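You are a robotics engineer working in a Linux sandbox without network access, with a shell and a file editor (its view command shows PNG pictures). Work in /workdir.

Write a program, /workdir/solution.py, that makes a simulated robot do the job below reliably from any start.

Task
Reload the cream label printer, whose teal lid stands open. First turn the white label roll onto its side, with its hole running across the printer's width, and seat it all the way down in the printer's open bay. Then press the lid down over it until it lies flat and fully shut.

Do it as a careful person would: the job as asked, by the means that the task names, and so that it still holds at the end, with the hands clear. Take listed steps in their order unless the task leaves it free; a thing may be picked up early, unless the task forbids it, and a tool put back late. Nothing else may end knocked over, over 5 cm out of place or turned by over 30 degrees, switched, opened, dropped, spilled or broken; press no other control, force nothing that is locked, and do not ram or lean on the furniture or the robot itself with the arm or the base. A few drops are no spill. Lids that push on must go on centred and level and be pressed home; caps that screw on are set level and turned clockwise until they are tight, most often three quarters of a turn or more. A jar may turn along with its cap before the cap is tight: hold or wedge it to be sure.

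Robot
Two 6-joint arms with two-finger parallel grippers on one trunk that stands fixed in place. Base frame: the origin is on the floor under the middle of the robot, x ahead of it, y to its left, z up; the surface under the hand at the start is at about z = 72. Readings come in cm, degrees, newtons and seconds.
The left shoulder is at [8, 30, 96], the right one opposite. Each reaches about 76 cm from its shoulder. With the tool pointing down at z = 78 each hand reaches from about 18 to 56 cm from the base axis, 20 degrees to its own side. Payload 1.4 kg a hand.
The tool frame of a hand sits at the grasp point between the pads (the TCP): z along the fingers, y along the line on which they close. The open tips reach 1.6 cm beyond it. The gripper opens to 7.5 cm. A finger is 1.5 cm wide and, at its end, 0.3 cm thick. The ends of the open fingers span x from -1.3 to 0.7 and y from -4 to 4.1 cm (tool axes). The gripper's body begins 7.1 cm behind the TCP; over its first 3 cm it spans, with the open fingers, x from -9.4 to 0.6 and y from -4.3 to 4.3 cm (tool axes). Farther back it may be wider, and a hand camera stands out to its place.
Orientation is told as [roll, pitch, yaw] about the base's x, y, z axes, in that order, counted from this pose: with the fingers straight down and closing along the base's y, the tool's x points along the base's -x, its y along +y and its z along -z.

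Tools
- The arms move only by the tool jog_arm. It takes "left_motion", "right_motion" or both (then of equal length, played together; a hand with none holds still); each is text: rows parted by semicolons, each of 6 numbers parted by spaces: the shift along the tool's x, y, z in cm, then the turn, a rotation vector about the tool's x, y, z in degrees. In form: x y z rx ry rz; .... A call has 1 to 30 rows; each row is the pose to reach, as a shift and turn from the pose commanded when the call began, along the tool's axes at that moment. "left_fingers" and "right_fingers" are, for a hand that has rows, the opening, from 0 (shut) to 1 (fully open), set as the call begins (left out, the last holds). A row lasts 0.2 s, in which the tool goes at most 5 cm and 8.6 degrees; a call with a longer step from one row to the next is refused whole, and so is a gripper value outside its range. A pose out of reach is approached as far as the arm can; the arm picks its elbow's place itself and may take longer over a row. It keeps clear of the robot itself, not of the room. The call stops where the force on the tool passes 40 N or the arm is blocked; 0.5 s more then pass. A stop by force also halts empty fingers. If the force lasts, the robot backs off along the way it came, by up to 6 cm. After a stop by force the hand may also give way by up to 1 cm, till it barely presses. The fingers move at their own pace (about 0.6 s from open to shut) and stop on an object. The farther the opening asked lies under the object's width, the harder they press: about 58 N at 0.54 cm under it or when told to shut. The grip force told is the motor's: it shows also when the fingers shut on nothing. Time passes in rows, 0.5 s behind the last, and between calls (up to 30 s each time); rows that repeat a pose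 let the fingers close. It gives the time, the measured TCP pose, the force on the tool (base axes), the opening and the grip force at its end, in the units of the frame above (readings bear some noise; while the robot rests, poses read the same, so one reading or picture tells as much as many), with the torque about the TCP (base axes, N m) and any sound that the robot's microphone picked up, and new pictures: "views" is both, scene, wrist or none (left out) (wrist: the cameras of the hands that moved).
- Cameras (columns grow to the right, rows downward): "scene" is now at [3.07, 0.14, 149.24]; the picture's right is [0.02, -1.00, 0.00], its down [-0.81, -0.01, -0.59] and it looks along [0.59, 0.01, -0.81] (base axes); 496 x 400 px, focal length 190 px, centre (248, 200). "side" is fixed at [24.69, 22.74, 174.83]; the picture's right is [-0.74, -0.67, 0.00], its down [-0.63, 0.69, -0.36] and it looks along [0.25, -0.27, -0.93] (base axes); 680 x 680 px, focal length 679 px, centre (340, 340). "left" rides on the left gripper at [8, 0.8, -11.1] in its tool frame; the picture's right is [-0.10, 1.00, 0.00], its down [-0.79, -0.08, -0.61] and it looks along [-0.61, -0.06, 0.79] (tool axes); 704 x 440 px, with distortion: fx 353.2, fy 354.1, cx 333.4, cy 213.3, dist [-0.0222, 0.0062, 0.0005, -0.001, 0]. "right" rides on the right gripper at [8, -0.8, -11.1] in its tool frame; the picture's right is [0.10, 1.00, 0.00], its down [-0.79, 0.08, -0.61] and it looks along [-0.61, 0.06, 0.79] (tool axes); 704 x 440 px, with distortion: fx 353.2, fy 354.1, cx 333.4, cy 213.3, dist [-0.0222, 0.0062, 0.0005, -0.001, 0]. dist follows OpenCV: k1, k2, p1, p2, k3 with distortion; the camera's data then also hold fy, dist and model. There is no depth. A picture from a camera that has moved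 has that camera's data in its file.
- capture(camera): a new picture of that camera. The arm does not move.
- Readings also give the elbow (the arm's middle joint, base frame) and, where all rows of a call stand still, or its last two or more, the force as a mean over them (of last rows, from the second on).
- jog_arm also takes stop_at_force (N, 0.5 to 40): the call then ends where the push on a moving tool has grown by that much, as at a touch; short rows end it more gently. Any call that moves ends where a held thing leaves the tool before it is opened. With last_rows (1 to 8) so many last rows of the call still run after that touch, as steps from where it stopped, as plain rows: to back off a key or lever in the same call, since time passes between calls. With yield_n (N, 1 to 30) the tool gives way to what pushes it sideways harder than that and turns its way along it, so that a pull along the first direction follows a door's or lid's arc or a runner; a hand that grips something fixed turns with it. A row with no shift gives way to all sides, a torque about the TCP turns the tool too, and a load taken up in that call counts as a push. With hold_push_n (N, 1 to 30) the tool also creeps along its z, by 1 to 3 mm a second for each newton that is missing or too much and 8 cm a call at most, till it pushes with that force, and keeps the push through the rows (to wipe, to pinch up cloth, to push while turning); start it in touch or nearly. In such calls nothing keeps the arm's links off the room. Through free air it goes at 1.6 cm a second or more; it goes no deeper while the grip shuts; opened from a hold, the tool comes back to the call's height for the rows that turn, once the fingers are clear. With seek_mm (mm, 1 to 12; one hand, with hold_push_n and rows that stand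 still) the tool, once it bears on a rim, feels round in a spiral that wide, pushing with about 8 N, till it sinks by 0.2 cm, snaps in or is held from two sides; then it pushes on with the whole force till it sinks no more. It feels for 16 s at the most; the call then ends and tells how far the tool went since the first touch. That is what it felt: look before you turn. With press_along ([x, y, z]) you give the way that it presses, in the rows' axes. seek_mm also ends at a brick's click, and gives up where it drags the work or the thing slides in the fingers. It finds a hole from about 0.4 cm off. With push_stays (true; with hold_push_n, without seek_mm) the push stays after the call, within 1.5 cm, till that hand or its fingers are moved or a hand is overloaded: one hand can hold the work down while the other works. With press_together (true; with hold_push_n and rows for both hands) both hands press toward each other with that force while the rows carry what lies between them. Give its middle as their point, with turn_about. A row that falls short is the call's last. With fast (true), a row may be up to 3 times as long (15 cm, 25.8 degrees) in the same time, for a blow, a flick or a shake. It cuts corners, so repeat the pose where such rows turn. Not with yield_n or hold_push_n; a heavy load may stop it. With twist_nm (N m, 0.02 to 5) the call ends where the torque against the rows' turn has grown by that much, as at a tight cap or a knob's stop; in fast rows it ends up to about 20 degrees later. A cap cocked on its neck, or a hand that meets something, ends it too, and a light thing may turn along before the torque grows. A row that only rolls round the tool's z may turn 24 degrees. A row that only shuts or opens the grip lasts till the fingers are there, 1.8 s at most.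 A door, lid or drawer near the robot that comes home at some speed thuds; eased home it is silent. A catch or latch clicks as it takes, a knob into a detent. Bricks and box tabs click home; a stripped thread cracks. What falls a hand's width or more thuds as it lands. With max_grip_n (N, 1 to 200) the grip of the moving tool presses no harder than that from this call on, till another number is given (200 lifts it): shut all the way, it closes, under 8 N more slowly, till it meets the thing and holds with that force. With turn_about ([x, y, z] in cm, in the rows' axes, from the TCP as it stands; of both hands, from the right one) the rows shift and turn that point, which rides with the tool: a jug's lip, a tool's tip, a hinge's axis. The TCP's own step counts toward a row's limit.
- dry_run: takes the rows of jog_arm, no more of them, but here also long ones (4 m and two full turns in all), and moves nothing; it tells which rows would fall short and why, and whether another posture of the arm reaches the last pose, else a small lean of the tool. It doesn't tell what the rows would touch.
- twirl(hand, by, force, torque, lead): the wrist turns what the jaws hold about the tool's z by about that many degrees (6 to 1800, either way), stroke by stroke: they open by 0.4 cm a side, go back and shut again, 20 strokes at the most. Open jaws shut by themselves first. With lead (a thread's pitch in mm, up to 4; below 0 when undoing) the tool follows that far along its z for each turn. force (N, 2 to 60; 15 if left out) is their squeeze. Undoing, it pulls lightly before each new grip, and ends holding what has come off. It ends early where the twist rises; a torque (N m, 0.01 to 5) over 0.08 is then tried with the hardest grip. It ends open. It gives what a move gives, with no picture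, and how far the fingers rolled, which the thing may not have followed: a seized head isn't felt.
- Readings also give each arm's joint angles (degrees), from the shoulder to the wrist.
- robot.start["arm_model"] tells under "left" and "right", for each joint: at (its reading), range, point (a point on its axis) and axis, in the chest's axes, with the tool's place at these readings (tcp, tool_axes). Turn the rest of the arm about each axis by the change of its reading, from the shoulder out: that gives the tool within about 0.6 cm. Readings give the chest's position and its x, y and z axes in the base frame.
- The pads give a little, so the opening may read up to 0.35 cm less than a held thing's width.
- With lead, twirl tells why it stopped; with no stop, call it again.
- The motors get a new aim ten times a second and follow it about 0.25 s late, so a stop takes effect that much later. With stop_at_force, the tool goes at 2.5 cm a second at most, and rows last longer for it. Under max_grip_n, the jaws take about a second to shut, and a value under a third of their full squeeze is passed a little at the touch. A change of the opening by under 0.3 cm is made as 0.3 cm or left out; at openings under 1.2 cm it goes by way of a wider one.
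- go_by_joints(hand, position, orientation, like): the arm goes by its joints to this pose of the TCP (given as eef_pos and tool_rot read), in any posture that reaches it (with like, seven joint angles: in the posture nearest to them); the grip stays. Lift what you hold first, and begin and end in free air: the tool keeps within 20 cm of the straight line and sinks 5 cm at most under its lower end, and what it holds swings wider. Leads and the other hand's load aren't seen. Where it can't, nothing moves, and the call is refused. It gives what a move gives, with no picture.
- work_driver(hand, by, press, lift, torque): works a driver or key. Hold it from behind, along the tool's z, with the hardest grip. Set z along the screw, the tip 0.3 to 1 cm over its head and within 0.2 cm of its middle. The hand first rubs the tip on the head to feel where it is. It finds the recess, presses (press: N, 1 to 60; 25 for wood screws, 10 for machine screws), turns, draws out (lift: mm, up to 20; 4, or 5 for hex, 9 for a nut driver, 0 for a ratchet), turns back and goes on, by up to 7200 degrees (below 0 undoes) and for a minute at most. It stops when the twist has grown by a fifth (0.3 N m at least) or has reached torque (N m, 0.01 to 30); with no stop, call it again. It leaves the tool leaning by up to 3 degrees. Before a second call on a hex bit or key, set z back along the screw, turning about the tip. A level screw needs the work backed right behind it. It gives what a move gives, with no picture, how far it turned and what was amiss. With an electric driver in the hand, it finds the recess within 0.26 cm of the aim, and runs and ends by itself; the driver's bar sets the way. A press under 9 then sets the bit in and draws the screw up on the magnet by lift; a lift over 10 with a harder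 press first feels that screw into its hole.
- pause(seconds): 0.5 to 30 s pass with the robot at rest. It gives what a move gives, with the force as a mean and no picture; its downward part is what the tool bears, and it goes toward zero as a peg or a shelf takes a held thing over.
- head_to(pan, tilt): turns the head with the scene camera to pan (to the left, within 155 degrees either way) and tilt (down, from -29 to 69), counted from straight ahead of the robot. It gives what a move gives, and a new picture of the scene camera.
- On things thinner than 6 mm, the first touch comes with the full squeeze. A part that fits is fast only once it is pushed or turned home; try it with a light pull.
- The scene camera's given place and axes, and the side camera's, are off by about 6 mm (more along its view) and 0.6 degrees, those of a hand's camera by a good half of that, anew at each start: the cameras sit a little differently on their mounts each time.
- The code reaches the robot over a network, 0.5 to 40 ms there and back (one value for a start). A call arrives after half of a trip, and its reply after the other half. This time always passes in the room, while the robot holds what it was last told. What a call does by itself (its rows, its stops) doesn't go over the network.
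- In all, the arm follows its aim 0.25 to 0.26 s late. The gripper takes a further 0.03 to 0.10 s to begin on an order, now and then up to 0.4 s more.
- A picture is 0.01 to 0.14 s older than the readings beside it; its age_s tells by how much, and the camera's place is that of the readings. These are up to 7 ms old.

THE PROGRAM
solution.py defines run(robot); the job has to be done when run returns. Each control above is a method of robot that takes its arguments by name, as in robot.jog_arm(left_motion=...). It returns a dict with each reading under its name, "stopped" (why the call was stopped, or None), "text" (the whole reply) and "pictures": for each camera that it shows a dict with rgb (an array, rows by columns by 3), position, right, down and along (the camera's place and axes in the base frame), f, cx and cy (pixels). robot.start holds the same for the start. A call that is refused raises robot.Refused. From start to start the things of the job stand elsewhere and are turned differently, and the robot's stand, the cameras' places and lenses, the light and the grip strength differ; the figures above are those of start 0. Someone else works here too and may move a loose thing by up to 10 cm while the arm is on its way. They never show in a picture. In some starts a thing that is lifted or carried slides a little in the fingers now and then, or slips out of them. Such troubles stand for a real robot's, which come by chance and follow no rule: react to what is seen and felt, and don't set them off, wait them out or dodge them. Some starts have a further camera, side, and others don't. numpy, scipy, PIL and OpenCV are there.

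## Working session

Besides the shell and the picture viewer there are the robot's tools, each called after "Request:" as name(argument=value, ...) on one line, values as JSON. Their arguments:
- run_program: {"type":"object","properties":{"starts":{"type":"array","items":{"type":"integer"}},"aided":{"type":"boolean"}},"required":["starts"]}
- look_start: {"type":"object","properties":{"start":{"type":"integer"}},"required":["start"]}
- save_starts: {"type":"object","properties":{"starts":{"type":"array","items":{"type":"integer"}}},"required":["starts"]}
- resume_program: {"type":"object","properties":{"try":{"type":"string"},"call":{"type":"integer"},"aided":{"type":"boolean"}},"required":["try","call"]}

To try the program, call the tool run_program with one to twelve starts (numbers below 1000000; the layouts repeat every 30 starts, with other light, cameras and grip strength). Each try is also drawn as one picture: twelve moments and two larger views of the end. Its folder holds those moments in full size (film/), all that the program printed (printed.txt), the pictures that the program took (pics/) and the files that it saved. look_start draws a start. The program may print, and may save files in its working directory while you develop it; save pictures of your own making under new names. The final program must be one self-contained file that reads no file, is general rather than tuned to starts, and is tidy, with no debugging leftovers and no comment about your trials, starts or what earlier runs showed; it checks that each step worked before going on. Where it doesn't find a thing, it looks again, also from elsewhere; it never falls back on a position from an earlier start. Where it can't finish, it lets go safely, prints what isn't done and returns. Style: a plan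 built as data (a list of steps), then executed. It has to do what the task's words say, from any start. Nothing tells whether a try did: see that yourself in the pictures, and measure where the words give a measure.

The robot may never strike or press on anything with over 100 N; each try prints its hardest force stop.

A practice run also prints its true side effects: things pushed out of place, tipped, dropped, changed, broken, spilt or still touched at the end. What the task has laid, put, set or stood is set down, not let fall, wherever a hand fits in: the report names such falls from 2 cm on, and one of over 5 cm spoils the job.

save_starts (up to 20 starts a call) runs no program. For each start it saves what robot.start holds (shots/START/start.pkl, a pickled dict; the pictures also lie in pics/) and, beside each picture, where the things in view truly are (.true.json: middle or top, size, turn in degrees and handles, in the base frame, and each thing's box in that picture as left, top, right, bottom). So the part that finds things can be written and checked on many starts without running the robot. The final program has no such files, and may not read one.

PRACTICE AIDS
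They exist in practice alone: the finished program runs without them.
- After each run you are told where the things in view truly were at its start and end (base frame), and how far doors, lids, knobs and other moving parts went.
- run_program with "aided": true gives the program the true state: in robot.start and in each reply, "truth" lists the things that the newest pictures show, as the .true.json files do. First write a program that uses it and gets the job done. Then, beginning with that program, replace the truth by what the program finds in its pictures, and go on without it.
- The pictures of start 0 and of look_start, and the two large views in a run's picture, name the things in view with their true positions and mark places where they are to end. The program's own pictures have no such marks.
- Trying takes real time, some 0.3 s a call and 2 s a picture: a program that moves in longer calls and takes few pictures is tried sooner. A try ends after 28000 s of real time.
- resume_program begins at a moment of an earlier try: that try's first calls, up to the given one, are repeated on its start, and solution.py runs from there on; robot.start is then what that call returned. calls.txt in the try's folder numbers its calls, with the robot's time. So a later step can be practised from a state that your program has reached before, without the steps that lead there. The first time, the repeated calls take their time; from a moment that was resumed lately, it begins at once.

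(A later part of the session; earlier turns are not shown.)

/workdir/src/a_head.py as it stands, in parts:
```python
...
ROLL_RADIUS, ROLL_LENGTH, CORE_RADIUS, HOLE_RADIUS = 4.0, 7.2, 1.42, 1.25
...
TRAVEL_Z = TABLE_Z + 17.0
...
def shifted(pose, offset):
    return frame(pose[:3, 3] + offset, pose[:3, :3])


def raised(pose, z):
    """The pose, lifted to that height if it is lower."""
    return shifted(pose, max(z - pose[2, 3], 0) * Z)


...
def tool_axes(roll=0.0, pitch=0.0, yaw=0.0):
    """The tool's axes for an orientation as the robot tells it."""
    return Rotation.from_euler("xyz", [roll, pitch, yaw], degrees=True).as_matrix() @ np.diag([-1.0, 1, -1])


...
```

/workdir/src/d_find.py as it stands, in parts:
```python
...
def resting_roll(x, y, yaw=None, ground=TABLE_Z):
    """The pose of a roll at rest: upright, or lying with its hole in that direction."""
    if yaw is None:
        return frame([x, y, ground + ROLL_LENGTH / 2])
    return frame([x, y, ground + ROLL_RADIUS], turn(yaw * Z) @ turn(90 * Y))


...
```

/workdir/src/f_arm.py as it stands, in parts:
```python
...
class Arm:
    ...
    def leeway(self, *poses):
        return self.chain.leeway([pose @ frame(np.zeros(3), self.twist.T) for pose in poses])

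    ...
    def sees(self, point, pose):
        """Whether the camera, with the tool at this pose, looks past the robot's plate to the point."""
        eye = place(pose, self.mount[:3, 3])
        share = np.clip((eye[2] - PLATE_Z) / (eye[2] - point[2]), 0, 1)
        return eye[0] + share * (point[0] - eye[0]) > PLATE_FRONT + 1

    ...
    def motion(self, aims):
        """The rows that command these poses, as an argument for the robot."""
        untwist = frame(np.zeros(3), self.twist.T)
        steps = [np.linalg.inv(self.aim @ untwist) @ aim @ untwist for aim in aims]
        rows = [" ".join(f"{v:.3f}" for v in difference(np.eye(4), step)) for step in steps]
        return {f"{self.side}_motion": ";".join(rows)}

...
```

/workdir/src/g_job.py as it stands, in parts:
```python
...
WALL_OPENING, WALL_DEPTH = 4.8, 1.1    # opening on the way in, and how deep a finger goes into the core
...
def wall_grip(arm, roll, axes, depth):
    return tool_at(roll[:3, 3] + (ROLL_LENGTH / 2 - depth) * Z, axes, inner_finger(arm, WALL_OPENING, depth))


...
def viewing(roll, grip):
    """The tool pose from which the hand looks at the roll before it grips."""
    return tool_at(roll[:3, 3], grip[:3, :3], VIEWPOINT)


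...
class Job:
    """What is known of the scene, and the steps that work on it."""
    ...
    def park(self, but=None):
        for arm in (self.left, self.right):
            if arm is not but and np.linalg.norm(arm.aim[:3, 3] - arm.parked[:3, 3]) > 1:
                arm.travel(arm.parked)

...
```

```bash
cd /workdir && cat src/e_chain.py dev/ex1.py dev/build.py dev/dbg.py dev/ed.py dev/sum.sh; ls runs | tail -30
```

```text
# ---------------------------------------------------------------- the arms

class Chain:
    """An arm's joints, built from the robot's own model of it."""

    def __init__(self, start, side):
        model = start["arm_model"][side]
        chest = frame(start["chest position"], np.transpose(start["chest axes"]))
        ranges = np.array(model["range"])
        self.used = np.flatnonzero(ranges[:, 1] > ranges[:, 0])
        self.low, self.high = ranges[self.used].T
        self.zero = np.array(model["at"])[self.used]
        self.points = place(chest, model["point"])[self.used]
        self.axes = unit(np.array(model["axis"]) @ chest[:3, :3].T)[self.used]
        axes = Rotation.from_matrix(np.transpose(model["tool_axes"])).as_matrix()
        self.tool = chest @ frame(model["tcp"], axes)

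    def forward(self, angles):
        """The tool's pose, its motion per radian of each joint, and the joints' places."""
        link, points, axes = np.eye(4), [], []
        turns = turn(self.axes * (angles - self.zero)[:, None])
        for point, axis, joint in zip(self.points, self.axes, turns):
            points.append(place(link, point))
            axes.append(link[:3, :3] @ axis)
            link = link @ frame(point - joint @ point, joint)
        tool = link @ self.tool
        return tool, np.vstack([np.cross(axes, tool[:3, 3] - points).T, np.transpose(axes)]), points

    def solve(self, pose, angles):
        """Joint angles near the given ones that reach the pose, or None."""
        weights = np.array([1, 1, 1, 15, 15, 15.0])
        for _ in range(25):
            tool, jacobian, _ = self.forward(angles)
            error = difference(tool, pose) * np.r_[1, 1, 1, np.radians([1, 1, 1])] * weights
            if np.linalg.norm(error) < 0.05:
                return angles
            jacobian = jacobian * weights[:, None]
            step = np.degrees(np.linalg.solve(jacobian.T @ jacobian + 0.2 * np.eye(6), jacobian.T @ error))
            angles = np.clip(angles + step * min(1, 25 / np.abs(step).max()), self.low, self.high)
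        return None

    def leeway(self, poses):
        """The least room (degrees) that the joints keep to their limits at these poses; -1 if out of reach."""
        angles, room = self.zero, 90.0
        for pose in poses:
            angles = self.solve(pose, angles)
            if angles is None:
                return -1.0
            room = min(room, (angles - self.low).min(), (self.high - angles).min())
        return room
def run(robot):
    job=Job(robot); arm=job.arm=job.right
    job.park()
    dr=robot.dry_run
    for lean in (0,10):
      roll=resting_roll(32,-19); axes=tool_axes(0,-lean,40)
      grip=wall_grip(arm,roll,axes,WALL_DEPTH)
      job.hold=np.linalg.inv(grip)@frame(roll[:3,3],turn((heading(axes[:,1])-90)*Z))
      for px in (41,46,51):
        for py in (7,12,17):
            job.printer=frame([px,py,72])
            try:
                s,y=job.laying_place()
                P=[carried(s,y,t,c)@np.linalg.inv(job.hold) for t,c in((0,3),(45,3),(70,3),(82,3),(82,-1))]
                print(lean,px,py,relative(job.printer,s)[:2],y,round(arm.leeway(*P)),[arm.reaches(*[shifted(p,-d*X) for p in P]) for d in (1,2)])
            except Setback as e: print(lean,px,py,e)
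import sys,os
parts=[f for f in sorted(os.listdir('/workdir/src')) if f.endswith('.py')]
t=''.join(open('/workdir/src/'+f).read().rstrip('\n')+'\n\n' for f in parts).rstrip('\n')+'\n'
for extra in sys.argv[1:]: t+='\n'+open('/workdir/dev/'+extra).read()
open('/workdir/solution.py','w').write(t)
compile(t,'solution.py','exec'); print(len(t.splitlines()),'lines')
# ---- development tracing
np.set_printoptions(precision=2,suppress=True,linewidth=200)
_log=open('trace.txt','w'); _state={'n':0,'truth':{}, 'job':None}
def _p(*a): print(*a,file=_log); _log.flush()
_locate=locate
def locate(view,outline,guess,spread,slack):
    P,sh=_locate(view,outline,guess,spread,slack)
    nm=getattr(outline,'__name__','?')
    T=_state['truth'].get('label printer' if 'printer' in nm or 'deck' in nm else 'label roll',{})
    _p(f'   locate #{_state["n"]} {nm} share {sh:.2f} at',P[:3,3],'moved',difference(guess,P),'true',T.get('centre'),T.get('yaw'),T.get('tilt'))
    im=view.rgb[...,::-1].clip(0,255).astype(np.uint8).copy()
    E=outline(relative(P,view.eye)); px=view.project(place(P,E[:,:3])); ok=view.lookup(view.gray,px)[1]
    for u in px[ok]: cv2.circle(im,(int(u[0]+.5),int(u[1]+.5)),1,(0,0,255),-1)
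    cv2.putText(im,f'{_state["n"]} {nm} {sh:.2f}',(4,18),0,.6,(0,255,255),2)
    cv2.imwrite(f'fit{_state["n"]:03d}.jpg',im); _state['n']+=1
    return P,sh
_lower=Arm.lower
def _lw(self,goal,*a,**k):
    c=_state.get('calls',0); r=_lower(self,goal,*a,**k)
    _p(f'   lower left {r:.2f} calls {_state["calls"]-c} err',difference(self.pose,goal),'lag',difference(self.pose,self.aim)[:3]); return r
Arm.lower=_lw
_lp=Job.laying_place
def _lpw(self):
    r=_lp(self); _p('   spot',relative(self.printer,r[0]),r[1]); return r
Job.laying_place=_lpw
_cg=Job.choose_grip
def _cgw(self,roll):
    r=_cg(self,roll); _p('   grip for',roll[:3,3],'up' if is_upright(roll) else heading(roll[:3,2]),r and (r[0].side,Rotation.from_matrix(r[1][:3,:3]@np.diag([-1,1,-1])).as_euler('xyz',degrees=True).round())); return r
Job.choose_grip=_cgw
_jl=open('jog.txt','w'); _jog=Arm.jog
def _jw(self,aims,opening=None):
    try: return _jog(self,aims,opening)
    finally: print(_state['calls'],self.side,len(aims),self.pose[:3,3],'lag',difference(self.pose,self.aim),'F',self.reading('ft_force'),'w',self.opening,file=_jl,flush=True)
Arm.jog=_jw
_shr=Job.see_held_roll
def _shw(self,*a):
    h=self.hold.copy(); v=_shr(self,*a); d=difference(h,self.hold)
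    if np.linalg.norm(d[:3])>0.3 or np.linalg.norm(d[3:])>6: _p('   ** slid',_state['calls'],d)
    return v
Job.see_held_roll=_shw
class _Spy:
    def __init__(s,r): s._r=r; s.start=r.start; s.Refused=r.Refused; _state['calls']=0
    def __getattr__(s,n):
        f=getattr(s._r,n)
        def g(**k):
            r=f(**k); _state['calls']+=1
            for t in r.get('truth') or []:
                o=_state['truth'].get(t['name']); _state['truth'][t['name']]=t
                if o and 'centre' in t and 'centre' in o and np.linalg.norm(np.subtract(o['centre'],t['centre']))>1.5 and t['name'] in('label roll','label printer','red cull tub','pulp punnet','scrubbing brush','sponge'):
                    j=_state['job']
                    if t['name']!='label roll' or not (j and (j.left.holding or j.right.holding)): _p('   ** MOVED',_state['calls'],t['name'],o['centre'],'->',t['centre'],t.get('yaw'),t.get('tilt'))
            if n=='dry_run':
                if 'fall short' in r['text']: _p('   dry',r['text'][:130].replace('\n',' '))
                return r
            for key in r:
                if 'out of reach' in key: _p('   !! SHORT',_state['calls'],r[key])
            if r.get('stopped') or r.get('heard'): _p('   !!',_state['calls'],n,r.get('stopped'),r.get('heard'),r['text'][:200].replace('\n',' ') if r.get('stopped') else '')
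            return r
        return g
def _wrap(st):
    def act(job):
        _state['job']=job
        _p('==',st.name,'call',_state['calls'],'t',job.readings['clock'])
        try: st.action(job)
        except Setback as e: _p('   SETBACK',e,'call',_state['calls']); raise
        finally: _p('   w',job.left.opening,job.right.opening,'twist',*[difference(np.eye(4),frame([0,0,0],a.twist))[3:] for a in(job.left,job.right)])
    return st._replace(action=act)
PLAN=[_wrap(s) for s in PLAN]
_run=run
def run(robot): _run(_Spy(robot))
class Ed:
    def __init__(s,f): s.f='/workdir/src/'+f; s.t=open(s.f).read()
    def rep(s,a,b):
        assert s.t.count(a)==1,(a,s.t.count(a)); s.t=s.t.replace(a,b)
    def span(s,a,b,new):
        i=s.t.index(a); j=len(s.t) if b is None else s.t.index(b,i); s.t=s.t[:i]+new+s.t[j:]
    def save(s): open(s.f,'w').write(s.t)
#!/bin/bash
# usage: sum.sh 015
for d in /workdir/runs/$1_start*; do echo "#### $(basename $d) $(grep '^==' $d/trace.txt | tail -1)"; grep -E '\*\*|!!|SETBACK|dry' $d/trace.txt | grep -v 'None click' | cut -c1-200 | head -${2:-12}; cat $d/printed.txt | tail -${2:-12} | cut -c1-200; done
013_start7
014_start7
015_start1
015_start11
015_start2
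015_start5
015_start6
015_start7
015_start8
015_start9
016_start12
016_start13
016_start14
016_start15
016_start16
016_start17
016_start18
016_start19
016_start20
016_start21
017_start13
018_start7
019_start502
019_start533
019_start564
019_start595
019_start626
019_start657
019_start688
019_start719
```

```bash
cd /workdir && cat src/b_view.py src/c_shapes.py src/d_find.py
```

```text
# ---------------------------------------------------------------- pictures and edge fitting

class View:
    """One picture with its camera. Pixels marked in `blocked` are not used."""

    def __init__(self, picture, pose=None):
        self.rgb = cv2.GaussianBlur(picture["rgb"].astype(np.float32), (0, 0), 0.7)
        self.gray = self.rgb.mean(axis=2)
        self.pose = camera_pose(picture) if pose is None else pose
        self.focal = np.array([picture["f"], picture.get("fy", picture["f"])])
        self.centre = np.array([picture["cx"], picture["cy"]]) - 0.5
        self.dist = np.asarray(picture.get("dist", np.zeros(5)), float)
        self.blocked = np.zeros(self.gray.shape, np.uint8)

    @property
    def eye(self):
        return self.pose[:3, 3]

    def project(self, points):
        """Pixels of base-frame points; those behind or far beside the camera land off the picture."""
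        local = relative(self.pose, points)
        depth = np.maximum(local[..., 2], 0.5)
        x, y = np.clip(local[..., 0] / depth, -2.5, 2.5), np.clip(local[..., 1] / depth, -2.5, 2.5)
        k1, k2, p1, p2, k3 = self.dist
        r2 = x * x + y * y
        radial = 1 + r2 * (k1 + r2 * (k2 + r2 * k3))
        bent = np.stack([x * radial + 2 * p1 * x * y + p2 * (r2 + 2 * x * x),
                         y * radial + 2 * p2 * x * y + p1 * (r2 + 2 * y * y)], axis=-1)
        return bent * self.focal + self.centre

    def lookup(self, image, pixels):
        """Nearest pixel values, and whether each pixel is in the picture and not blocked."""
        rows, columns = self.gray.shape
        u, v = np.rint(pixels[..., 0]).astype(int), np.rint(pixels[..., 1]).astype(int)
        inside = (u >= 2) & (u < columns - 2) & (v >= 2) & (v < rows - 2)
        u, v = u * inside, v * inside
        return image[v, u], inside & (self.blocked[v, u] == 0)

    def block(self, points, margin=3):
        """Marks the convex body with these corners as standing in the way."""
        hull = cv2.convexHull(np.rint(self.project(points)).astype(np.int32))
        cv2.fillConvexPoly(self.blocked, hull, 1)
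        cv2.polylines(self.blocked, [hull], True, 1, 2 * margin)


def camera_pose(picture):
    axes = np.column_stack([picture["right"], picture["down"], picture["along"]])
    return frame(picture["position"], Rotation.from_matrix(axes).as_matrix())


def edge(a, b, brighter=None, spacing=0.35):
    """Rows of (point, direction, brighter side) along a straight edge; no side if it isn't known."""
    a, b = np.asarray(a, float), np.asarray(b, float)
    count = max(2, int(np.linalg.norm(b - a) / spacing))
    points = a + ((np.arange(count) + 0.5) / count)[:, None] * (b - a)
    side = np.zeros(3) if brighter is None else np.asarray(brighter, float)
    return np.hstack([points, np.tile(np.r_[unit(b - a), side], (count, 1))])


def arc(radius, z, angles, brighter=0):
    """The same along a circle about the z axis; brighter is +1 for outside and -1 for inside."""
    out = np.column_stack([np.cos(angles), np.sin(angles), 0 * angles])
    return np.hstack([radius * out + z * Z, np.cross(Z, out), brighter * out])


def projected_edges(view, pose, edges):
    """Points, pixels, picture normals and the expected sign of the slope along those normals."""
    points = place(pose, edges[:, :3])
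    pixels = view.project(points)
    along = unit(view.project(points + 0.05 * edges[:, 3:6] @ pose[:3, :3].T) - pixels)
    normals = np.column_stack([-along[:, 1], along[:, 0]])
    toward = view.project(points + 0.05 * edges[:, 6:] @ pose[:3, :3].T) - pixels
    return points, pixels, normals, np.sign((toward * normals).sum(axis=1))


def edge_offsets(view, pixels, normals, signs, reach):
    """How far along each normal the best brightness step lies, and a weight (0 if there is none)."""
    steps = np.arange(-reach - 2, reach + 2.1, 0.5)
    line = pixels[:, None] + steps[None, :, None] * normals[:, None]
    along = np.column_stack([normals[:, 1], -normals[:, 0]])[:, None]
    profile = 0
    for aside in (-1.5, 0, 1.5):
        grid = (line + aside * along).astype(np.float32)
        profile = profile + cv2.remap(view.gray, grid[..., 0], grid[..., 1], cv2.INTER_LINEAR) / 3
    usable = view.lookup(view.gray, line)[1]
    slope = (profile[:, 4:] - profile[:, :-4]) / 2
    slope = np.where(signs[:, None] == 0, np.abs(slope), slope * signs[:, None])
    left, middle, right = slope[:, :-2], slope[:, 1:-1], slope[:, 2:]
    peak = (middle > left) & (middle >= right) & (middle > 1.2) & usable[:, :-6] & usable[:, 6:]
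    steps = steps[3:-3]
    merit = np.where(peak, np.sqrt(np.abs(middle)) * np.exp(-0.5 * (steps / reach) ** 2), 0)
    rows, best = np.arange(len(pixels)), merit.argmax(axis=1)
    left, middle, right = left[rows, best], middle[rows, best], right[rows, best]
    fine = 0.25 * (right - left) / np.maximum(2 * middle - left - right, 1e-3)
    weight = np.where(peak[rows, best], np.minimum(middle / 6, 1), 0)
    return steps[best] + np.clip(fine, -0.25, 0.25), weight


def fit_edges(view, outline, pose, slack, reaches=(8, 5, 3, 2, 2), expected=None):
    """Aligns a shape with the picture.

    outline(eye) gives the shape's edges as seen from a point in its own frame; slack tells how
    far (cm, degrees; base axes) the pose may lie from the expected one. Returns the pose, the
    share of the edge points in view that lie on an edge of the picture, and their number.
    """
    expected = pose if expected is None else expected
    stiffness = 1 / np.asarray(slack, float) ** 2
    share, seen = 0.0, 0
    for reach in reaches:
        edges = outline(relative(pose, view.eye))
        points, pixels, normals, signs = projected_edges(view, pose, edges)
        keep = view.lookup(view.gray, pixels)[1]
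        seen = int(keep.sum())
        if seen < 8:
            return pose, 0.0, seen
        points, pixels, normals, signs = points[keep], pixels[keep], normals[keep], signs[keep]
        offsets, weights = edge_offsets(view, pixels, normals, signs, reach)
        slide = np.column_stack([((view.project(points + 0.01 * axis) - pixels) * normals).sum(axis=1)
                                 for axis in (X, Y, Z)]) / 0.01
        jacobian = np.hstack([slide, np.radians(np.cross(points - pose[:3, 3], slide))])
        pull, step = difference(pose, expected), np.zeros(6)
        for scale in np.geomspace(reach, max(0.5, reach / 5), 5):
            w = weights / (1 + ((offsets - jacobian @ step) / scale) ** 2) ** 2
            step = np.linalg.solve((jacobian.T * w) @ jacobian + np.diag(stiffness),
                                   (jacobian.T * w) @ offsets + stiffness * pull)
        pose = nudged(pose, step)
        share = float(np.mean((weights > 0.25) & (np.abs(offsets - jacobian @ step) < 1.0)))
    return pose, share, seen


# ---------------------------------------------------------------- shapes

def finger_edges(opening):
    """The outline of both fingers as the hand's camera sees it, in the tool frame."""
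    edges = []
    for side in (-1, 1):
        def corner(x, out, z):
            return [x, side * (opening / 2 + out), z]
        back = [corner(0.5, 0.33, 1.55), corner(0.5, 0.77, -1.05), corner(0.5, 2.0, -4.0)]
        pad = [corner(0.4, 0, 1.42), corner(-0.55, 0, 1.42), corner(-1.72, 0, 0), corner(-3.3, 0, -2.45)]
        edges += [edge(a, b, side * Y, 0.15) for a, b in zip(back, back[1:])]
        edges += [edge(a, b, -side * Y, 0.15) for a, b in zip(pad, pad[1:])]
        edges.append(edge(corner(0.5, 0.05, 1.52), corner(0.5, 0.25, 1.6), Z, 0.06))
    return np.vstack(edges)


def gripper_bodies(opening):
    """Convex parts that cover the fingers and the gripper's body, in the tool frame."""
    bodies = [[[x, y, z] for x in (-9.4, 0.7) for y in (-6.5, 6.5) for z in (-6.1, -8)]]
    levels = [(1.6, -0.6, 0.33), (-1.05, -2.5, 0.8), (-6.2, -5.9, 3.0)]  # z, far edge, thickness
    for side in (-1, 1):
        for pair in zip(levels, levels[1:]):
            bodies.append([[x, side * (opening / 2 + out), z]
                           for z, far, thick in pair for x in (0.55, far) for out in (0, thick)])
    return bodies


def roll_edges(eye, count=72):
    """The roll's visible edges; its frame has the origin in its middle and z along its hole."""
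    half, bearing = ROLL_LENGTH / 2, np.arctan2(eye[1], eye[0])
    limb = np.arccos(min(ROLL_RADIUS / np.hypot(eye[0], eye[1]), 1))
    around = np.linspace(-np.pi, np.pi, count, endpoint=False)
    edges = []
    for end in (-1, 1):
        face_shows = end * eye[2] > half
        angles = around if face_shows else around[np.abs(around) < limb]
        edges.append(arc(ROLL_RADIUS, end * half, bearing + angles))
        if end * eye[2] - half > 0.3 * np.linalg.norm(eye):
            edges.append(arc(CORE_RADIUS, end * half, around[::2], brighter=1))
    for angle in (bearing - limb, bearing + limb):
        out = ROLL_RADIUS * np.array([np.cos(angle), np.sin(angle), 0])
        edges.append(edge(out - half * Z, out + half * Z, spacing=2 * np.pi * ROLL_RADIUS / count))
    return np.vstack(edges)


def roll_body(count=24):
    around = np.linspace(0, 2 * np.pi, count, endpoint=False)
    return np.vstack([arc(ROLL_RADIUS, z, around)[:, :3] for z in (-ROLL_LENGTH / 2, ROLL_LENGTH / 2)])


def lid_frame(angle):
    """The lid in the printer's frame: x from its hinge to its free edge, z out of its top."""
    return frame(HINGE, turn(angle * Y) @ np.diag([-1.0, -1, 1]))


def moved_edges(pose, edges):
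    axes = pose[:3, :3].T
    return np.hstack([place(pose, edges[:, :3]), edges[:, 3:6] @ axes, edges[:, 6:] @ axes])


def deck_edges(eye):
    """Edges of the printer's front deck, which the lid never covers."""
    z, back = DECK_Z, -2.5
    edges = [edge([DECK_FRONT, -DECK_SIDE, z], [DECK_FRONT, DECK_SIDE, z], X)]
    edges += [edge([DECK_FRONT, s * DECK_SIDE, z], [back, s * DECK_SIDE, z], -s * Y) for s in (-1, 1)]
    display = [[-7.4, -0.9, z], [-5.0, -0.9, z], [-5.0, 6.1, z], [-7.4, 6.1, z]]
    edges += [edge(display[i], display[(i + 1) % 4], out) for i, out in enumerate((-Y, X, Y, -X))]
    return np.vstack(edges)


def printer_edges(eye):
    """The visible edges of the printer with its lid open."""
    z = DECK_Z
    edges = [deck_edges(eye), edge([BAY_FRONT, -BAY_SIDE, z], [BAY_FRONT, BAY_SIDE, z], -X),
             edge([BAY_BACK, -BAY_SIDE, z], [BAY_BACK, BAY_SIDE, z], X),
             edge([DECK_BACK, -DECK_SIDE, z], [DECK_BACK, DECK_SIDE, z], -X)]
    for s in (-1, 1):
        edges.append(edge([-2.5, s * DECK_SIDE, z], [DECK_BACK, s * DECK_SIDE, z], -s * Y))
        edges.append(edge([BAY_FRONT, s * BAY_SIDE, z], [BAY_BACK, s * BAY_SIDE, z], s * Y))
    rim = [edge([LID_START, -DECK_SIDE, 0], [LID_START, DECK_SIDE, 0], -X)]
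    rim += [edge([LID_START, s * DECK_SIDE, 0], [LID_LENGTH, s * DECK_SIDE, 0], s * Y)
            for s in (-1, 1) if -s * eye[1] < DECK_SIDE]
    rim += [edge([LID_LENGTH + 0.8, s * TAB_SIDE, TAB_Z], [TAB_END, s * TAB_SIDE, TAB_Z], s * Y, 0.15)
            for s in (-1, 1)]
    return np.vstack(edges + [moved_edges(lid_frame(LID_OPEN), np.vstack(rim))])


def lid_front_edges(eye):
    """The edge between the lid's top and its front, in the lid's frame."""
    return edge([LID_LENGTH, -DECK_SIDE, LID_DEPTH], [LID_LENGTH, DECK_SIDE, LID_DEPTH], -X, 0.2)


def seated_roll_edges(printer, roll):
    """The outline of a roll in the bay, without the parts that the deck hides."""
    def outline(eye):
        edges = roll_edges(eye, 144)
        points, seen_from = relative(printer, place(roll, edges[:, :3])), relative(printer, place(roll, eye))
        rise = np.maximum(DECK_Z - points[:, 2], 0) / (seen_from[2] - points[:, 2])
        return edges[points[:, 0] + rise * (seen_from[0] - points[:, 0]) > BAY_FRONT + 0.5]
    return outline

# ---------------------------------------------------------------- finding things

def slope_field(view, distance):
    """Brightness slopes, squashed to below 1 and blurred to a third of a cm at that distance."""
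    sigma = max(0.33 * view.focal[0] / distance, 0.8)
    smooth = cv2.GaussianBlur(np.log(view.gray + 30), (0, 0), sigma)
    slopes = np.dstack(np.gradient(smooth)[::-1]) * sigma
    return slopes / (np.linalg.norm(slopes, axis=2, keepdims=True) + 0.025)


def edge_match(view, slopes, pose, edges, offsets):
    """How well the edges lie on those of the picture, for each shift of the pose (0 to 1)."""
    points, _, normals, signs = projected_edges(view, pose, edges)
    found, usable = view.lookup(slopes, view.project(points + offsets[:, None]))
    across = (found * normals).sum(axis=2)
    along = np.abs(found[..., 0] * normals[:, 1] - found[..., 1] * normals[:, 0])
    match = np.clip(np.where(signs == 0, np.abs(across), across * signs) - along, 0, 1)
    return np.where(usable, match, 0.2).mean(axis=1)


def grid(half_x, half_y, step):
    xs, ys = (np.arange(-(half // step), half // step + 1) * step for half in (half_x, half_y))
    return np.array([[x, y, 0.0] for x in xs for y in ys])


def locate(view, outline, guess, spread, slack):
    """Looks for a shape up to `spread` cm across the line of sight from a guess, and fits it.

    Returns its pose and the share of its edges in view that the picture bears out.
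    """
    sight = guess[:3, 3] - view.eye
    across = unit(np.cross(view.pose[:3, 1], sight))
    offsets = grid(spread, spread, 0.3) @ np.array([across, np.cross(unit(sight), across), unit(sight)])
    slopes, starts = slope_field(view, np.linalg.norm(sight)), [guess]
    for spin, nod, _ in grid(1, 1, 1) * 0.7 * slack[5]:
        pose = nudged(guess, np.r_[0, 0, 0, spin * unit(sight) + nod * across])
        match = edge_match(view, slopes, pose, outline(relative(pose, view.eye)), offsets)
        starts.append(shifted(pose, offsets[match.argmax()]))
    fits = [fit_edges(view, outline, pose, slack, (12, 8, 5, 3, 2, 2), expected=guess) for pose in starts]

    def merit(fit):
        surprise = np.sum((difference(guess, fit[0]) / slack) ** 2)
        return fit[1] ** 2 * np.sqrt(fit[2]) / (1 + 0.02 * surprise)

    pose, share, seen = max(fits, key=merit)
    return pose, share if seen >= 35 else 0.0


def on_plane(view, pixel, z):
    ray = view.pose[:3, :3] @ np.r_[(np.asarray(pixel) - view.centre) / view.focal, 1]
    return view.eye + ray * (z - view.eye[2]) / min(ray[2], -0.05)


def find_printer(view):
    """Tries each green spot as the print button. Returns the printer's pose or None."""
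    red, green, blue = np.moveaxis(view.rgb, 2, 0)
    spots = (green - np.maximum(red, blue) > 0.15 * green + 4) & (view.blocked == 0)
    _, _, stats, middles = cv2.connectedComponentsWithStats(spots.astype(np.uint8))
    best, best_match, slopes = None, 0.38, None
    for area, middle in zip(stats[1:, cv2.CC_STAT_AREA], middles[1:]):
        button = on_plane(view, middle, TABLE_Z + BUTTON[2])
        distance = np.linalg.norm(button - view.eye)
        size = np.sqrt(area) * distance / view.focal[0]
        if not (0.8 < size < 3.5 and 15 < button[0] < 70 and abs(button[1]) < 50):
            continue
        slopes = slope_field(view, distance) if slopes is None else slopes
        for yaw in range(-60, 61, 3):
            axes = turn(yaw * Z)
            pose, offsets = frame(button - axes @ BUTTON, axes), grid(0.8, 0.8, 0.4)
            match = edge_match(view, slopes, pose, printer_edges(relative(pose, view.eye))[::2], offsets)
            if match.max() > best_match:
                best, best_match = shifted(pose, offsets[match.argmax()]), match.max()
    return best


def resting_roll(x, y, yaw=None, ground=TABLE_Z):
    """The pose of a roll at rest: upright, or lying with its hole in that direction."""
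    if yaw is None:
        return frame([x, y, ground + ROLL_LENGTH / 2])
    return frame([x, y, ground + ROLL_RADIUS], turn(yaw * Z) @ turn(90 * Y))


def is_upright(roll):
    return abs(roll[2, 2]) > 0.7


def levelled(roll):
    """The roll's axes, turned the least so that it stands or lies level."""
    hole = roll[:3, 2]
    level = np.sign(hole[2]) * Z if is_upright(roll) else hole * [1, 1, 0]
    return turn(unit(np.cross(hole, level)) * angle_between(hole, level)) @ roll[:3, :3]


def roll_surface(roll, eye):
    """Points of the roll's paper that face both the light above and the eye."""
    around = np.linspace(0, 2 * np.pi, 18, endpoint=False)
    if is_upright(roll):
        top = np.sign(roll[2, 2]) * ROLL_LENGTH / 2
        return place(roll, np.vstack([arc(r, top, around[::2])[:, :3] for r in (2.3, 3.2)]))
    points = place(roll, np.vstack([arc(ROLL_RADIUS, z, around)[:, :3] for z in (-2.5, 0, 2.5)]))
    normals = unit(np.cross(np.cross(roll[:3, 2], points - roll[:3, 3]), roll[:3, 2]))
    return points[(normals[:, 2] > 0.45) & ((normals * unit(eye - points)).sum(axis=1) > 0.4)]


def paleness(view):
    """How much each pixel looks like white paper (0 to 1)."""
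    tint = view.rgb / (view.gray[..., None] + 10)
    free = view.blocked == 0
    colour = np.linalg.norm(tint - np.median(tint[free], axis=0), axis=2)
    light = view.gray / min(np.percentile(view.gray[free], 99), 235)
    return np.clip((light - 0.4) / 0.25, 0, 1) * np.clip((0.32 - colour) / 0.1, 0, 1)


def paper_match(view, pale, roll, offsets):
    """How pale the roll's surface is in the picture, for each shift of its pose."""
    found, usable = view.lookup(pale, view.project(roll_surface(roll, view.eye) + offsets[:, None]))
    return (found * usable).sum(axis=1) / np.maximum(usable.sum(axis=1), 0.6 * usable.shape[1] + 1)


def hole_match(view, roll, offsets):
    """How dark the hole of an upright roll is against its paper (0 to 1), for each shift of its pose."""
    paper = view.lookup(view.gray, view.project(roll_surface(roll, view.eye) + offsets[:, None]))[0]
    hole = view.lookup(view.gray, view.project(roll[:3, 3] + ROLL_LENGTH / 2 * Z + offsets))[0]
    return np.clip(1.5 - 2 * hole / (np.median(paper, axis=1) + 1), 0, 1)


def search_roll(view, middle, half_size, ground=TABLE_Z):
    """Places round `middle` that look like the resting roll, as (match, pose), best first."""
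    distance = np.linalg.norm(np.r_[middle[:2], ground + ROLL_RADIUS] - view.eye)
    slopes, pale = slope_field(view, distance), paleness(view)
    offsets, found = grid(3.1, 3.1, 0.5), []
    for tile in grid(half_size[0] + 3, half_size[1] + 3, 6.5):
        for yaw in (None, *range(0, 180, 12)):
            roll = resting_roll(middle[0] + tile[0], middle[1] + tile[1], yaw, ground)
            paper = paper_match(view, pale, roll, offsets)
            likely = paper > 0.7
            if likely.any():
                edges = roll_edges(relative(roll, view.eye), 36)
                match = edge_match(view, slopes, roll, edges, offsets[likely]) * paper[likely]
                if yaw is None:
                    match *= 0.7 + 0.8 * hole_match(view, roll, offsets[likely])
                found.append((match.max(), shifted(roll, offsets[likely][match.argmax()])))
    distinct = []
    for match, roll in sorted(found, key=lambda item: -item[0])[:60]:
        if all(np.linalg.norm(roll[:3, 3] - other[:3, 3]) > 3 for _, other in distinct):
            distinct.append((match, roll))
    return distinct
```

```bash
cd /workdir && cat > dev/ex3.py <<'E'
def run(robot):
    job=Job(robot); job.park()
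    out=open('ex.txt','w')
    for arm in (job.right,job.left):
      for xy in ((23.6,1.6),(23.1,-7),(25.1,0.7),(22,-15)):
        roll=resting_roll(*xy)
        print(arm.side,xy,file=out)
        for yaw in range(10,151,20):
            row=[]
            for lean in (-30,-20,-10,0,10):
                grip=wall_grip(arm,roll,tool_axes(0,-lean,arm.inward*yaw),WALL_DEPTH)
                near=roll[:3,3]-ROLL_RADIUS*X
                s=arm.sees(near,grip) and arm.sees(near,viewing(roll,grip))
                lw=arm.leeway(grip,viewing(roll,grip),shifted(grip,10*Z))
                m='-'
                if lw>3:
                    m='x'
                    for d in (1.5,0.5,-0.5):
                        P=[shifted(p,-d*X) for p in (raised(viewing(roll,grip),TRAVEL_Z),viewing(roll,grip),grip)]
                        if 'fall short' not in robot.dry_run(**arm.motion(P))['text']: m=str(d); break
                row.append(f'{lean:3d}:{"S" if s else "."}{lw:3.0f} {m:4s}')
            print(f'  {yaw:4d}',' | '.join(row),file=out,flush=True)
E
python3 dev/build.py ex3.py
```

```text
1216 lines
```

Request:
run_program(starts=[22])

```text
start 22: the program ran to its end; ended at 9 s after 566 calls; force stops 0; side effects: none; picture: runs/020_start22/film.png
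truly, at the start (base frame, cm): label roll middle [23.6, 1.6, 75.6], turned 80.0 degrees; roll bay top [51.5, 17.0, 73.2], turned -90.0 degrees; printer lid middle [62.5, 17.0, 87.9], turned to 100.0 degrees (shut 0.0, open 100.0); print button middle [39.8, 12.8, 81.4], slid to -0.0 (shut 0.0, open 0.3); label printer middle [46.0, 17.0, 76.2], turned -90.0 degrees; scrubbing brush middle [55.7, 33.0, 76.2], turned 0.0 degrees; label printer cord middle [59.2, 30.6, 76.9]; lot card middle [35.0, -45.0, 72.0], turned -90.0 degrees; sponge middle [54.0, 43.0, 73.6]; sweet potato middle [60.0, -36.1, 74.2], turned 6.0 degrees; pulp punnet middle [60.0, -22.0, 75.2], turned -92.0 degrees; sweet potato middle [60.0, -42.6, 74.3], turned 2.0 degrees; stamp drawer middle [36.8, -27.0, 59.3], slid to 0.0 (shut 0.0, open 38.0); sweet potato middle [60.0, -48.9, 74.3], turned -2.0 degrees; label drawer middle [36.8, 19.5, 59.3], slid to 0.0 (shut 0.0, open 38.0); label printer plug middle [70.0, 31.0, 74.1], turned -90.0 degrees
truly, at the end (base frame, cm): label roll middle [23.6, 1.6, 75.6], turned 80.0 degrees; roll bay top [51.5, 17.0, 73.2], turned -90.0 degrees; printer lid middle [62.5, 17.0, 87.9], turned to 100.0 degrees (shut 0.0, open 100.0); lot card middle [35.0, -45.0, 72.0], turned -90.0 degrees; print button middle [39.8, 12.8, 81.4], slid to -0.0 (shut 0.0, open 0.3); scrubbing brush middle [55.7, 33.0, 76.2], turned 0.0 degrees; label printer middle [46.0, 17.0, 76.2], turned -90.0 degrees; sponge middle [54.0, 43.0, 73.6]; label printer cord middle [59.2, 30.6, 76.9]; sweet potato middle [60.0, -36.1, 74.2], turned 6.0 degrees; sweet potato middle [60.0, -42.6, 74.3], turned 2.0 degrees; sweet potato middle [60.0, -48.9, 74.3], turned -2.0 degrees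; pulp punnet middle [60.0, -22.0, 75.2], turned -92.0 degrees; stamp drawer middle [36.8, -27.0, 59.3], slid to 0.0 (shut 0.0, open 38.0); label drawer middle [36.8, 19.5, 59.3], slid to 0.0 (shut 0.0, open 38.0); spray bottle trigger middle [70.0, 47.7, 94.5], turned to -0.0 degrees (shut 0.0, open 20.0)
truly, parts that move: printer lid turns from 0 (shut) to 100 (open) degrees: 100 at the start, 100 to 100 on the way, 100 at the end; print button slides from 0 (shut) to 3 (open) mm: -0 at the start, -0 to -0 on the way, -0 at the end; stamp drawer slides from 0 (shut) to 380 (open) mm: 0 at the start, 0 to 0 on the way, 0 at the end; label drawer slides from 0 (shut) to 380 (open) mm: 0 at the start, 0 to 0 on the way, 0 at the end; spray bottle trigger turns from 0 (shut) to 20 (open) degrees: -0 at the start, -0 to -0 on the way, -0 at the end
```

```bash
cd /workdir && cat runs/020_start22/ex.txt; cat runs/020_start22/printed.txt
```

```text
right (23.6, 1.6)
    10 -30:S -1 -    | -20:S  1 -    | -10:S 13 1.5  |   0:. 22 1.5  |  10:. 31 1.5 
    30 -30:S -1 -    | -20:S -1 -    | -10:S  9 1.5  |   0:. 22 1.5  |  10:. 34 0.5 
    50 -30:S -1 -    | -20:S -1 -    | -10:S  8 0.5  |   0:. 22 -0.5 |  10:. 36 x   
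    70 -30:S -1 -    | -20:S -1 -    | -10:S  8 x    |   0:S 23 x    |  10:S 37 x   
    90 -30:S -1 -    | -20:S -1 -    | -10:S 10 x    |   0:S 25 x    |  10:S 37 x   
   110 -30:S -1 -    | -20:S  0 -    | -10:S 14 x    |   0:S 26 x    |  10:S 35 x   
   130 -30:S -1 -    | -20:S 11 x    | -10:S 20 x    |   0:S 27 x    |  10:S 32 x   
   150 -30:S 17 x    | -20:S 23 x    | -10:S 26 x    |   0:S 27 x    |  10:S 24 x   
right (23.1, -7)
    10 -30:S -1 -    | -20:S 11 1.5  | -10:. 21 1.5  |   0:. 29 1.5  |  10:. 37 1.5 
    30 -30:S -1 -    | -20:S  6 1.5  | -10:. 19 1.5  |   0:. 29 0.5  |  10:. 39 -0.5
    50 -30:S -1 -    | -20:S  4 0.5  | -10:S 18 -0.5 |   0:. 30 x    |  10:. 41 x   
    70 -30:S -1 -    | -20:S  5 x    | -10:S 19 x    |   0:S 30 x    |  10:S 41 x   
    90 -30:S -1 -    | -20:S  9 x    | -10:S 21 x    |   0:S 31 x    |  10:S 40 x   
   110 -30:S  4 x    | -20:S 15 x    | -10:S 24 x    |   0:S 31 x    |  10:S 37 x   
   130 -30:S 15 x    | -20:S 22 x    | -10:S 28 x    |   0:S 32 x    |  10:S 33 x   
   150 -30:S 27 x    | -20:S 31 x    | -10:S 32 x    |   0:S 26 x    |  10:S 15 x   
right (25.1, 0.7)
    10 -30:S -1 -    | -20:S -1 -    | -10:S 12 1.5  |   0:S 22 1.5  |  10:. 31 1.5 
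    30 -30:S -1 -    | -20:S -1 -    | -10:S  9 1.5  |   0:S 22 1.5  |  10:. 34 1.5 
    50 -30:S -1 -    | -20:S -1 -    | -10:S  8 1.5  |   0:S 23 0.5  |  10:S 36 -0.5
    70 -30:S -1 -    | -20:S -1 -    | -10:S  8 0.5  |   0:S 24 -0.5 |  10:S 37 -0.5
    90 -30:S -1 -    | -20:S -1 -    | -10:S 11 -0.5 |   0:S 25 -0.5 |  10:S 37 -0.5
   110 -30:S -1 -    | -20:S  2 -    | -10:S 15 x    |   0:S 26 x    |  10:S 35 x   
   130 -30:S  2 -    | -20:S 13 x    | -10:S 21 x    |   0:S 27 x    |  10:S 31 x   
   150 -30:S 19 x    | -20:S 24 x    | -10:S 27 x    |   0:S 28 x    |  10:S 21 x   
right (22, -15)
    10 -30:S  5 1.5  | -20:S 16 1.5  | -10:. 24 1.5  |   0:. 32 1.5  |  10:. 33 0.5 
    30 -30:S  2 -    | -20:S 13 1.5  | -10:. 23 0.5  |   0:. 32 -0.5 |  10:. 31 x   
    50 -30:S  2 -    | -20:S 13 -0.5 | -10:. 23 x    |   0:. 32 x    |  10:. 29 x   
    70 -30:S  4 x    | -20:S 15 x    | -10:S 24 x    |   0:S 32 x    |  10:. 27 x   
    90 -30:S  9 x    | -20:S 18 x    | -10:S 26 x    |   0:S 32 x    |  10:S 26 x   
   110 -30:S 16 x    | -20:S 22 x    | -10:S 28 x    |   0:S 30 x    |  10:S 25 x   
   130 -30:S 23 x    | -20:S 28 x    | -10:S 28 x    |   0:S 26 x    |  10:S 23 x   
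   150 -30:S 24 x    | -20:S 22 x    | -10:S 21 x    |   0:S 17 x    |  10:S  4 x   
left (23.6, 1.6)
    10 -30:S -1 -    | -20:S  5 1.5  | -10:S 17 1.5  |   0:. 25 1.5  |  10:. 34 1.5 
    30 -30:S -1 -    | -20:S -1 -    | -10:S 14 1.5  |   0:. 25 1.5  |  10:. 36 0.5 
    50 -30:S -1 -    | -20:S -1 -    | -10:S 13 0.5  |   0:S 26 -0.5 |  10:. 38 x   
    70 -30:S -1 -    | -20:S -1 -    | -10:S 13 x    |   0:S 26 x    |  10:S 39 x   
    90 -30:S -1 -    | -20:S -1 -    | -10:S 15 x    |   0:S 28 x    |  10:S 38 x   
   110 -30:S -1 -    | -20:S  7 x    | -10:S 19 x    |   0:S 29 x    |  10:S 37 x   
   130 -30:S  7 x    | -20:S 16 x    | -10:S 24 x    |   0:S 29 x    |  10:S 33 x   
   150 -30:S 22 x    | -20:S 26 x    | -10:S 29 x    |   0:S 30 x    |  10:S 21 x   
left (23.1, -7)
    10 -30:S -1 -    | -20:S -1 -    | -10:S  4 1.5  |   0:. 15 1.5  |  10:. 24 1.5 
    30 -30:S -1 -    | -20:S -1 -    | -10:S -1 -    |   0:. 14 0.5  |  10:. 28 -0.5
    50 -30:S -1 -    | -20:S -1 -    | -10:S -1 -    |   0:. 15 x    |  10:. 31 x   
    70 -30:S -1 -    | -20:S -1 -    | -10:S -1 -    |   0:S 16 x    |  10:S 32 x   
    90 -30:S -1 -    | -20:S -1 -    | -10:S -1 -    |   0:S 18 x    |  10:S 33 x   
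   110 -30:S -1 -    | -20:S -1 -    | -10:S  4 x    |   0:S 20 x    |  10:S 32 x   
   130 -30:S -1 -    | -20:S -1 -    | -10:S 12 x    |   0:S 21 x    |  10:S 28 x   
   150 -30:S  6 x    | -20:S 14 x    | -10:S 19 x    |   0:S 22 x    |  10:S 23 x   
left (25.1, 0.7)
    10 -30:S -1 -    | -20:S  2 -    | -10:S 14 1.5  |   0:S 24 1.5  |  10:. 33 1.5 
    30 -30:S -1 -    | -20:S -1 -    | -10:S 11 1.5  |   0:S 24 1.5  |  10:. 35 1.5 
    50 -30:S -1 -    | -20:S -1 -    | -10:S 10 1.5  |   0:S 24 0.5  |  10:S 37 -0.5
    70 -30:S -1 -    | -20:S -1 -    | -10:S 10 0.5  |   0:S 25 -0.5 |  10:S 38 -0.5
    90 -30:S -1 -    | -20:S -1 -    | -10:S 13 -0.5 |   0:S 26 -0.5 |  10:S 37 -0.5
   110 -30:S -1 -    | -20:S  5 x    | -10:S 17 x    |   0:S 27 x    |  10:S 36 x   
   130 -30:S  5 x    | -20:S 15 x    | -10:S 22 x    |   0:S 28 x    |  10:S 31 x   
   150 -30:S 21 x    | -20:S 26 x    | -10:S 28 x    |   0:S 29 x    |  10:S 20 x   
left (22, -15)
    10 -30:S -1 -    | -20:S -1 -    | -10:. -1 -    |   0:. -1 -    |  10:.  4 0.5 
    30 -30:S -1 -    | -20:S -1 -    | -10:. -1 -    |   0:. -1 -    |  10:. 10 x   
    50 -30:S -1 -    | -20:S -1 -    | -10:. -1 -    |   0:. -1 -    |  10:. 15 x   
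    70 -30:S -1 -    | -20:S -1 -    | -10:S -1 -    |   0:S -1 -    |  10:. 19 x   
    90 -30:S -1 -    | -20:S -1 -    | -10:S -1 -    |   0:S -1 -    |  10:S 21 x   
   110 -30:S -1 -    | -20:S -1 -    | -10:S -1 -    |   0:S  2 -    |  10:S 21 x   
   130 -30:S -1 -    | -20:S -1 -    | -10:S -1 -    |   0:S  5 x    |  10:S 19 x   
   150 -30:S -1 -    | -20:S -1 -    | -10:S -1 -    |   0:S  8 x    |  10:S 12 x   
```

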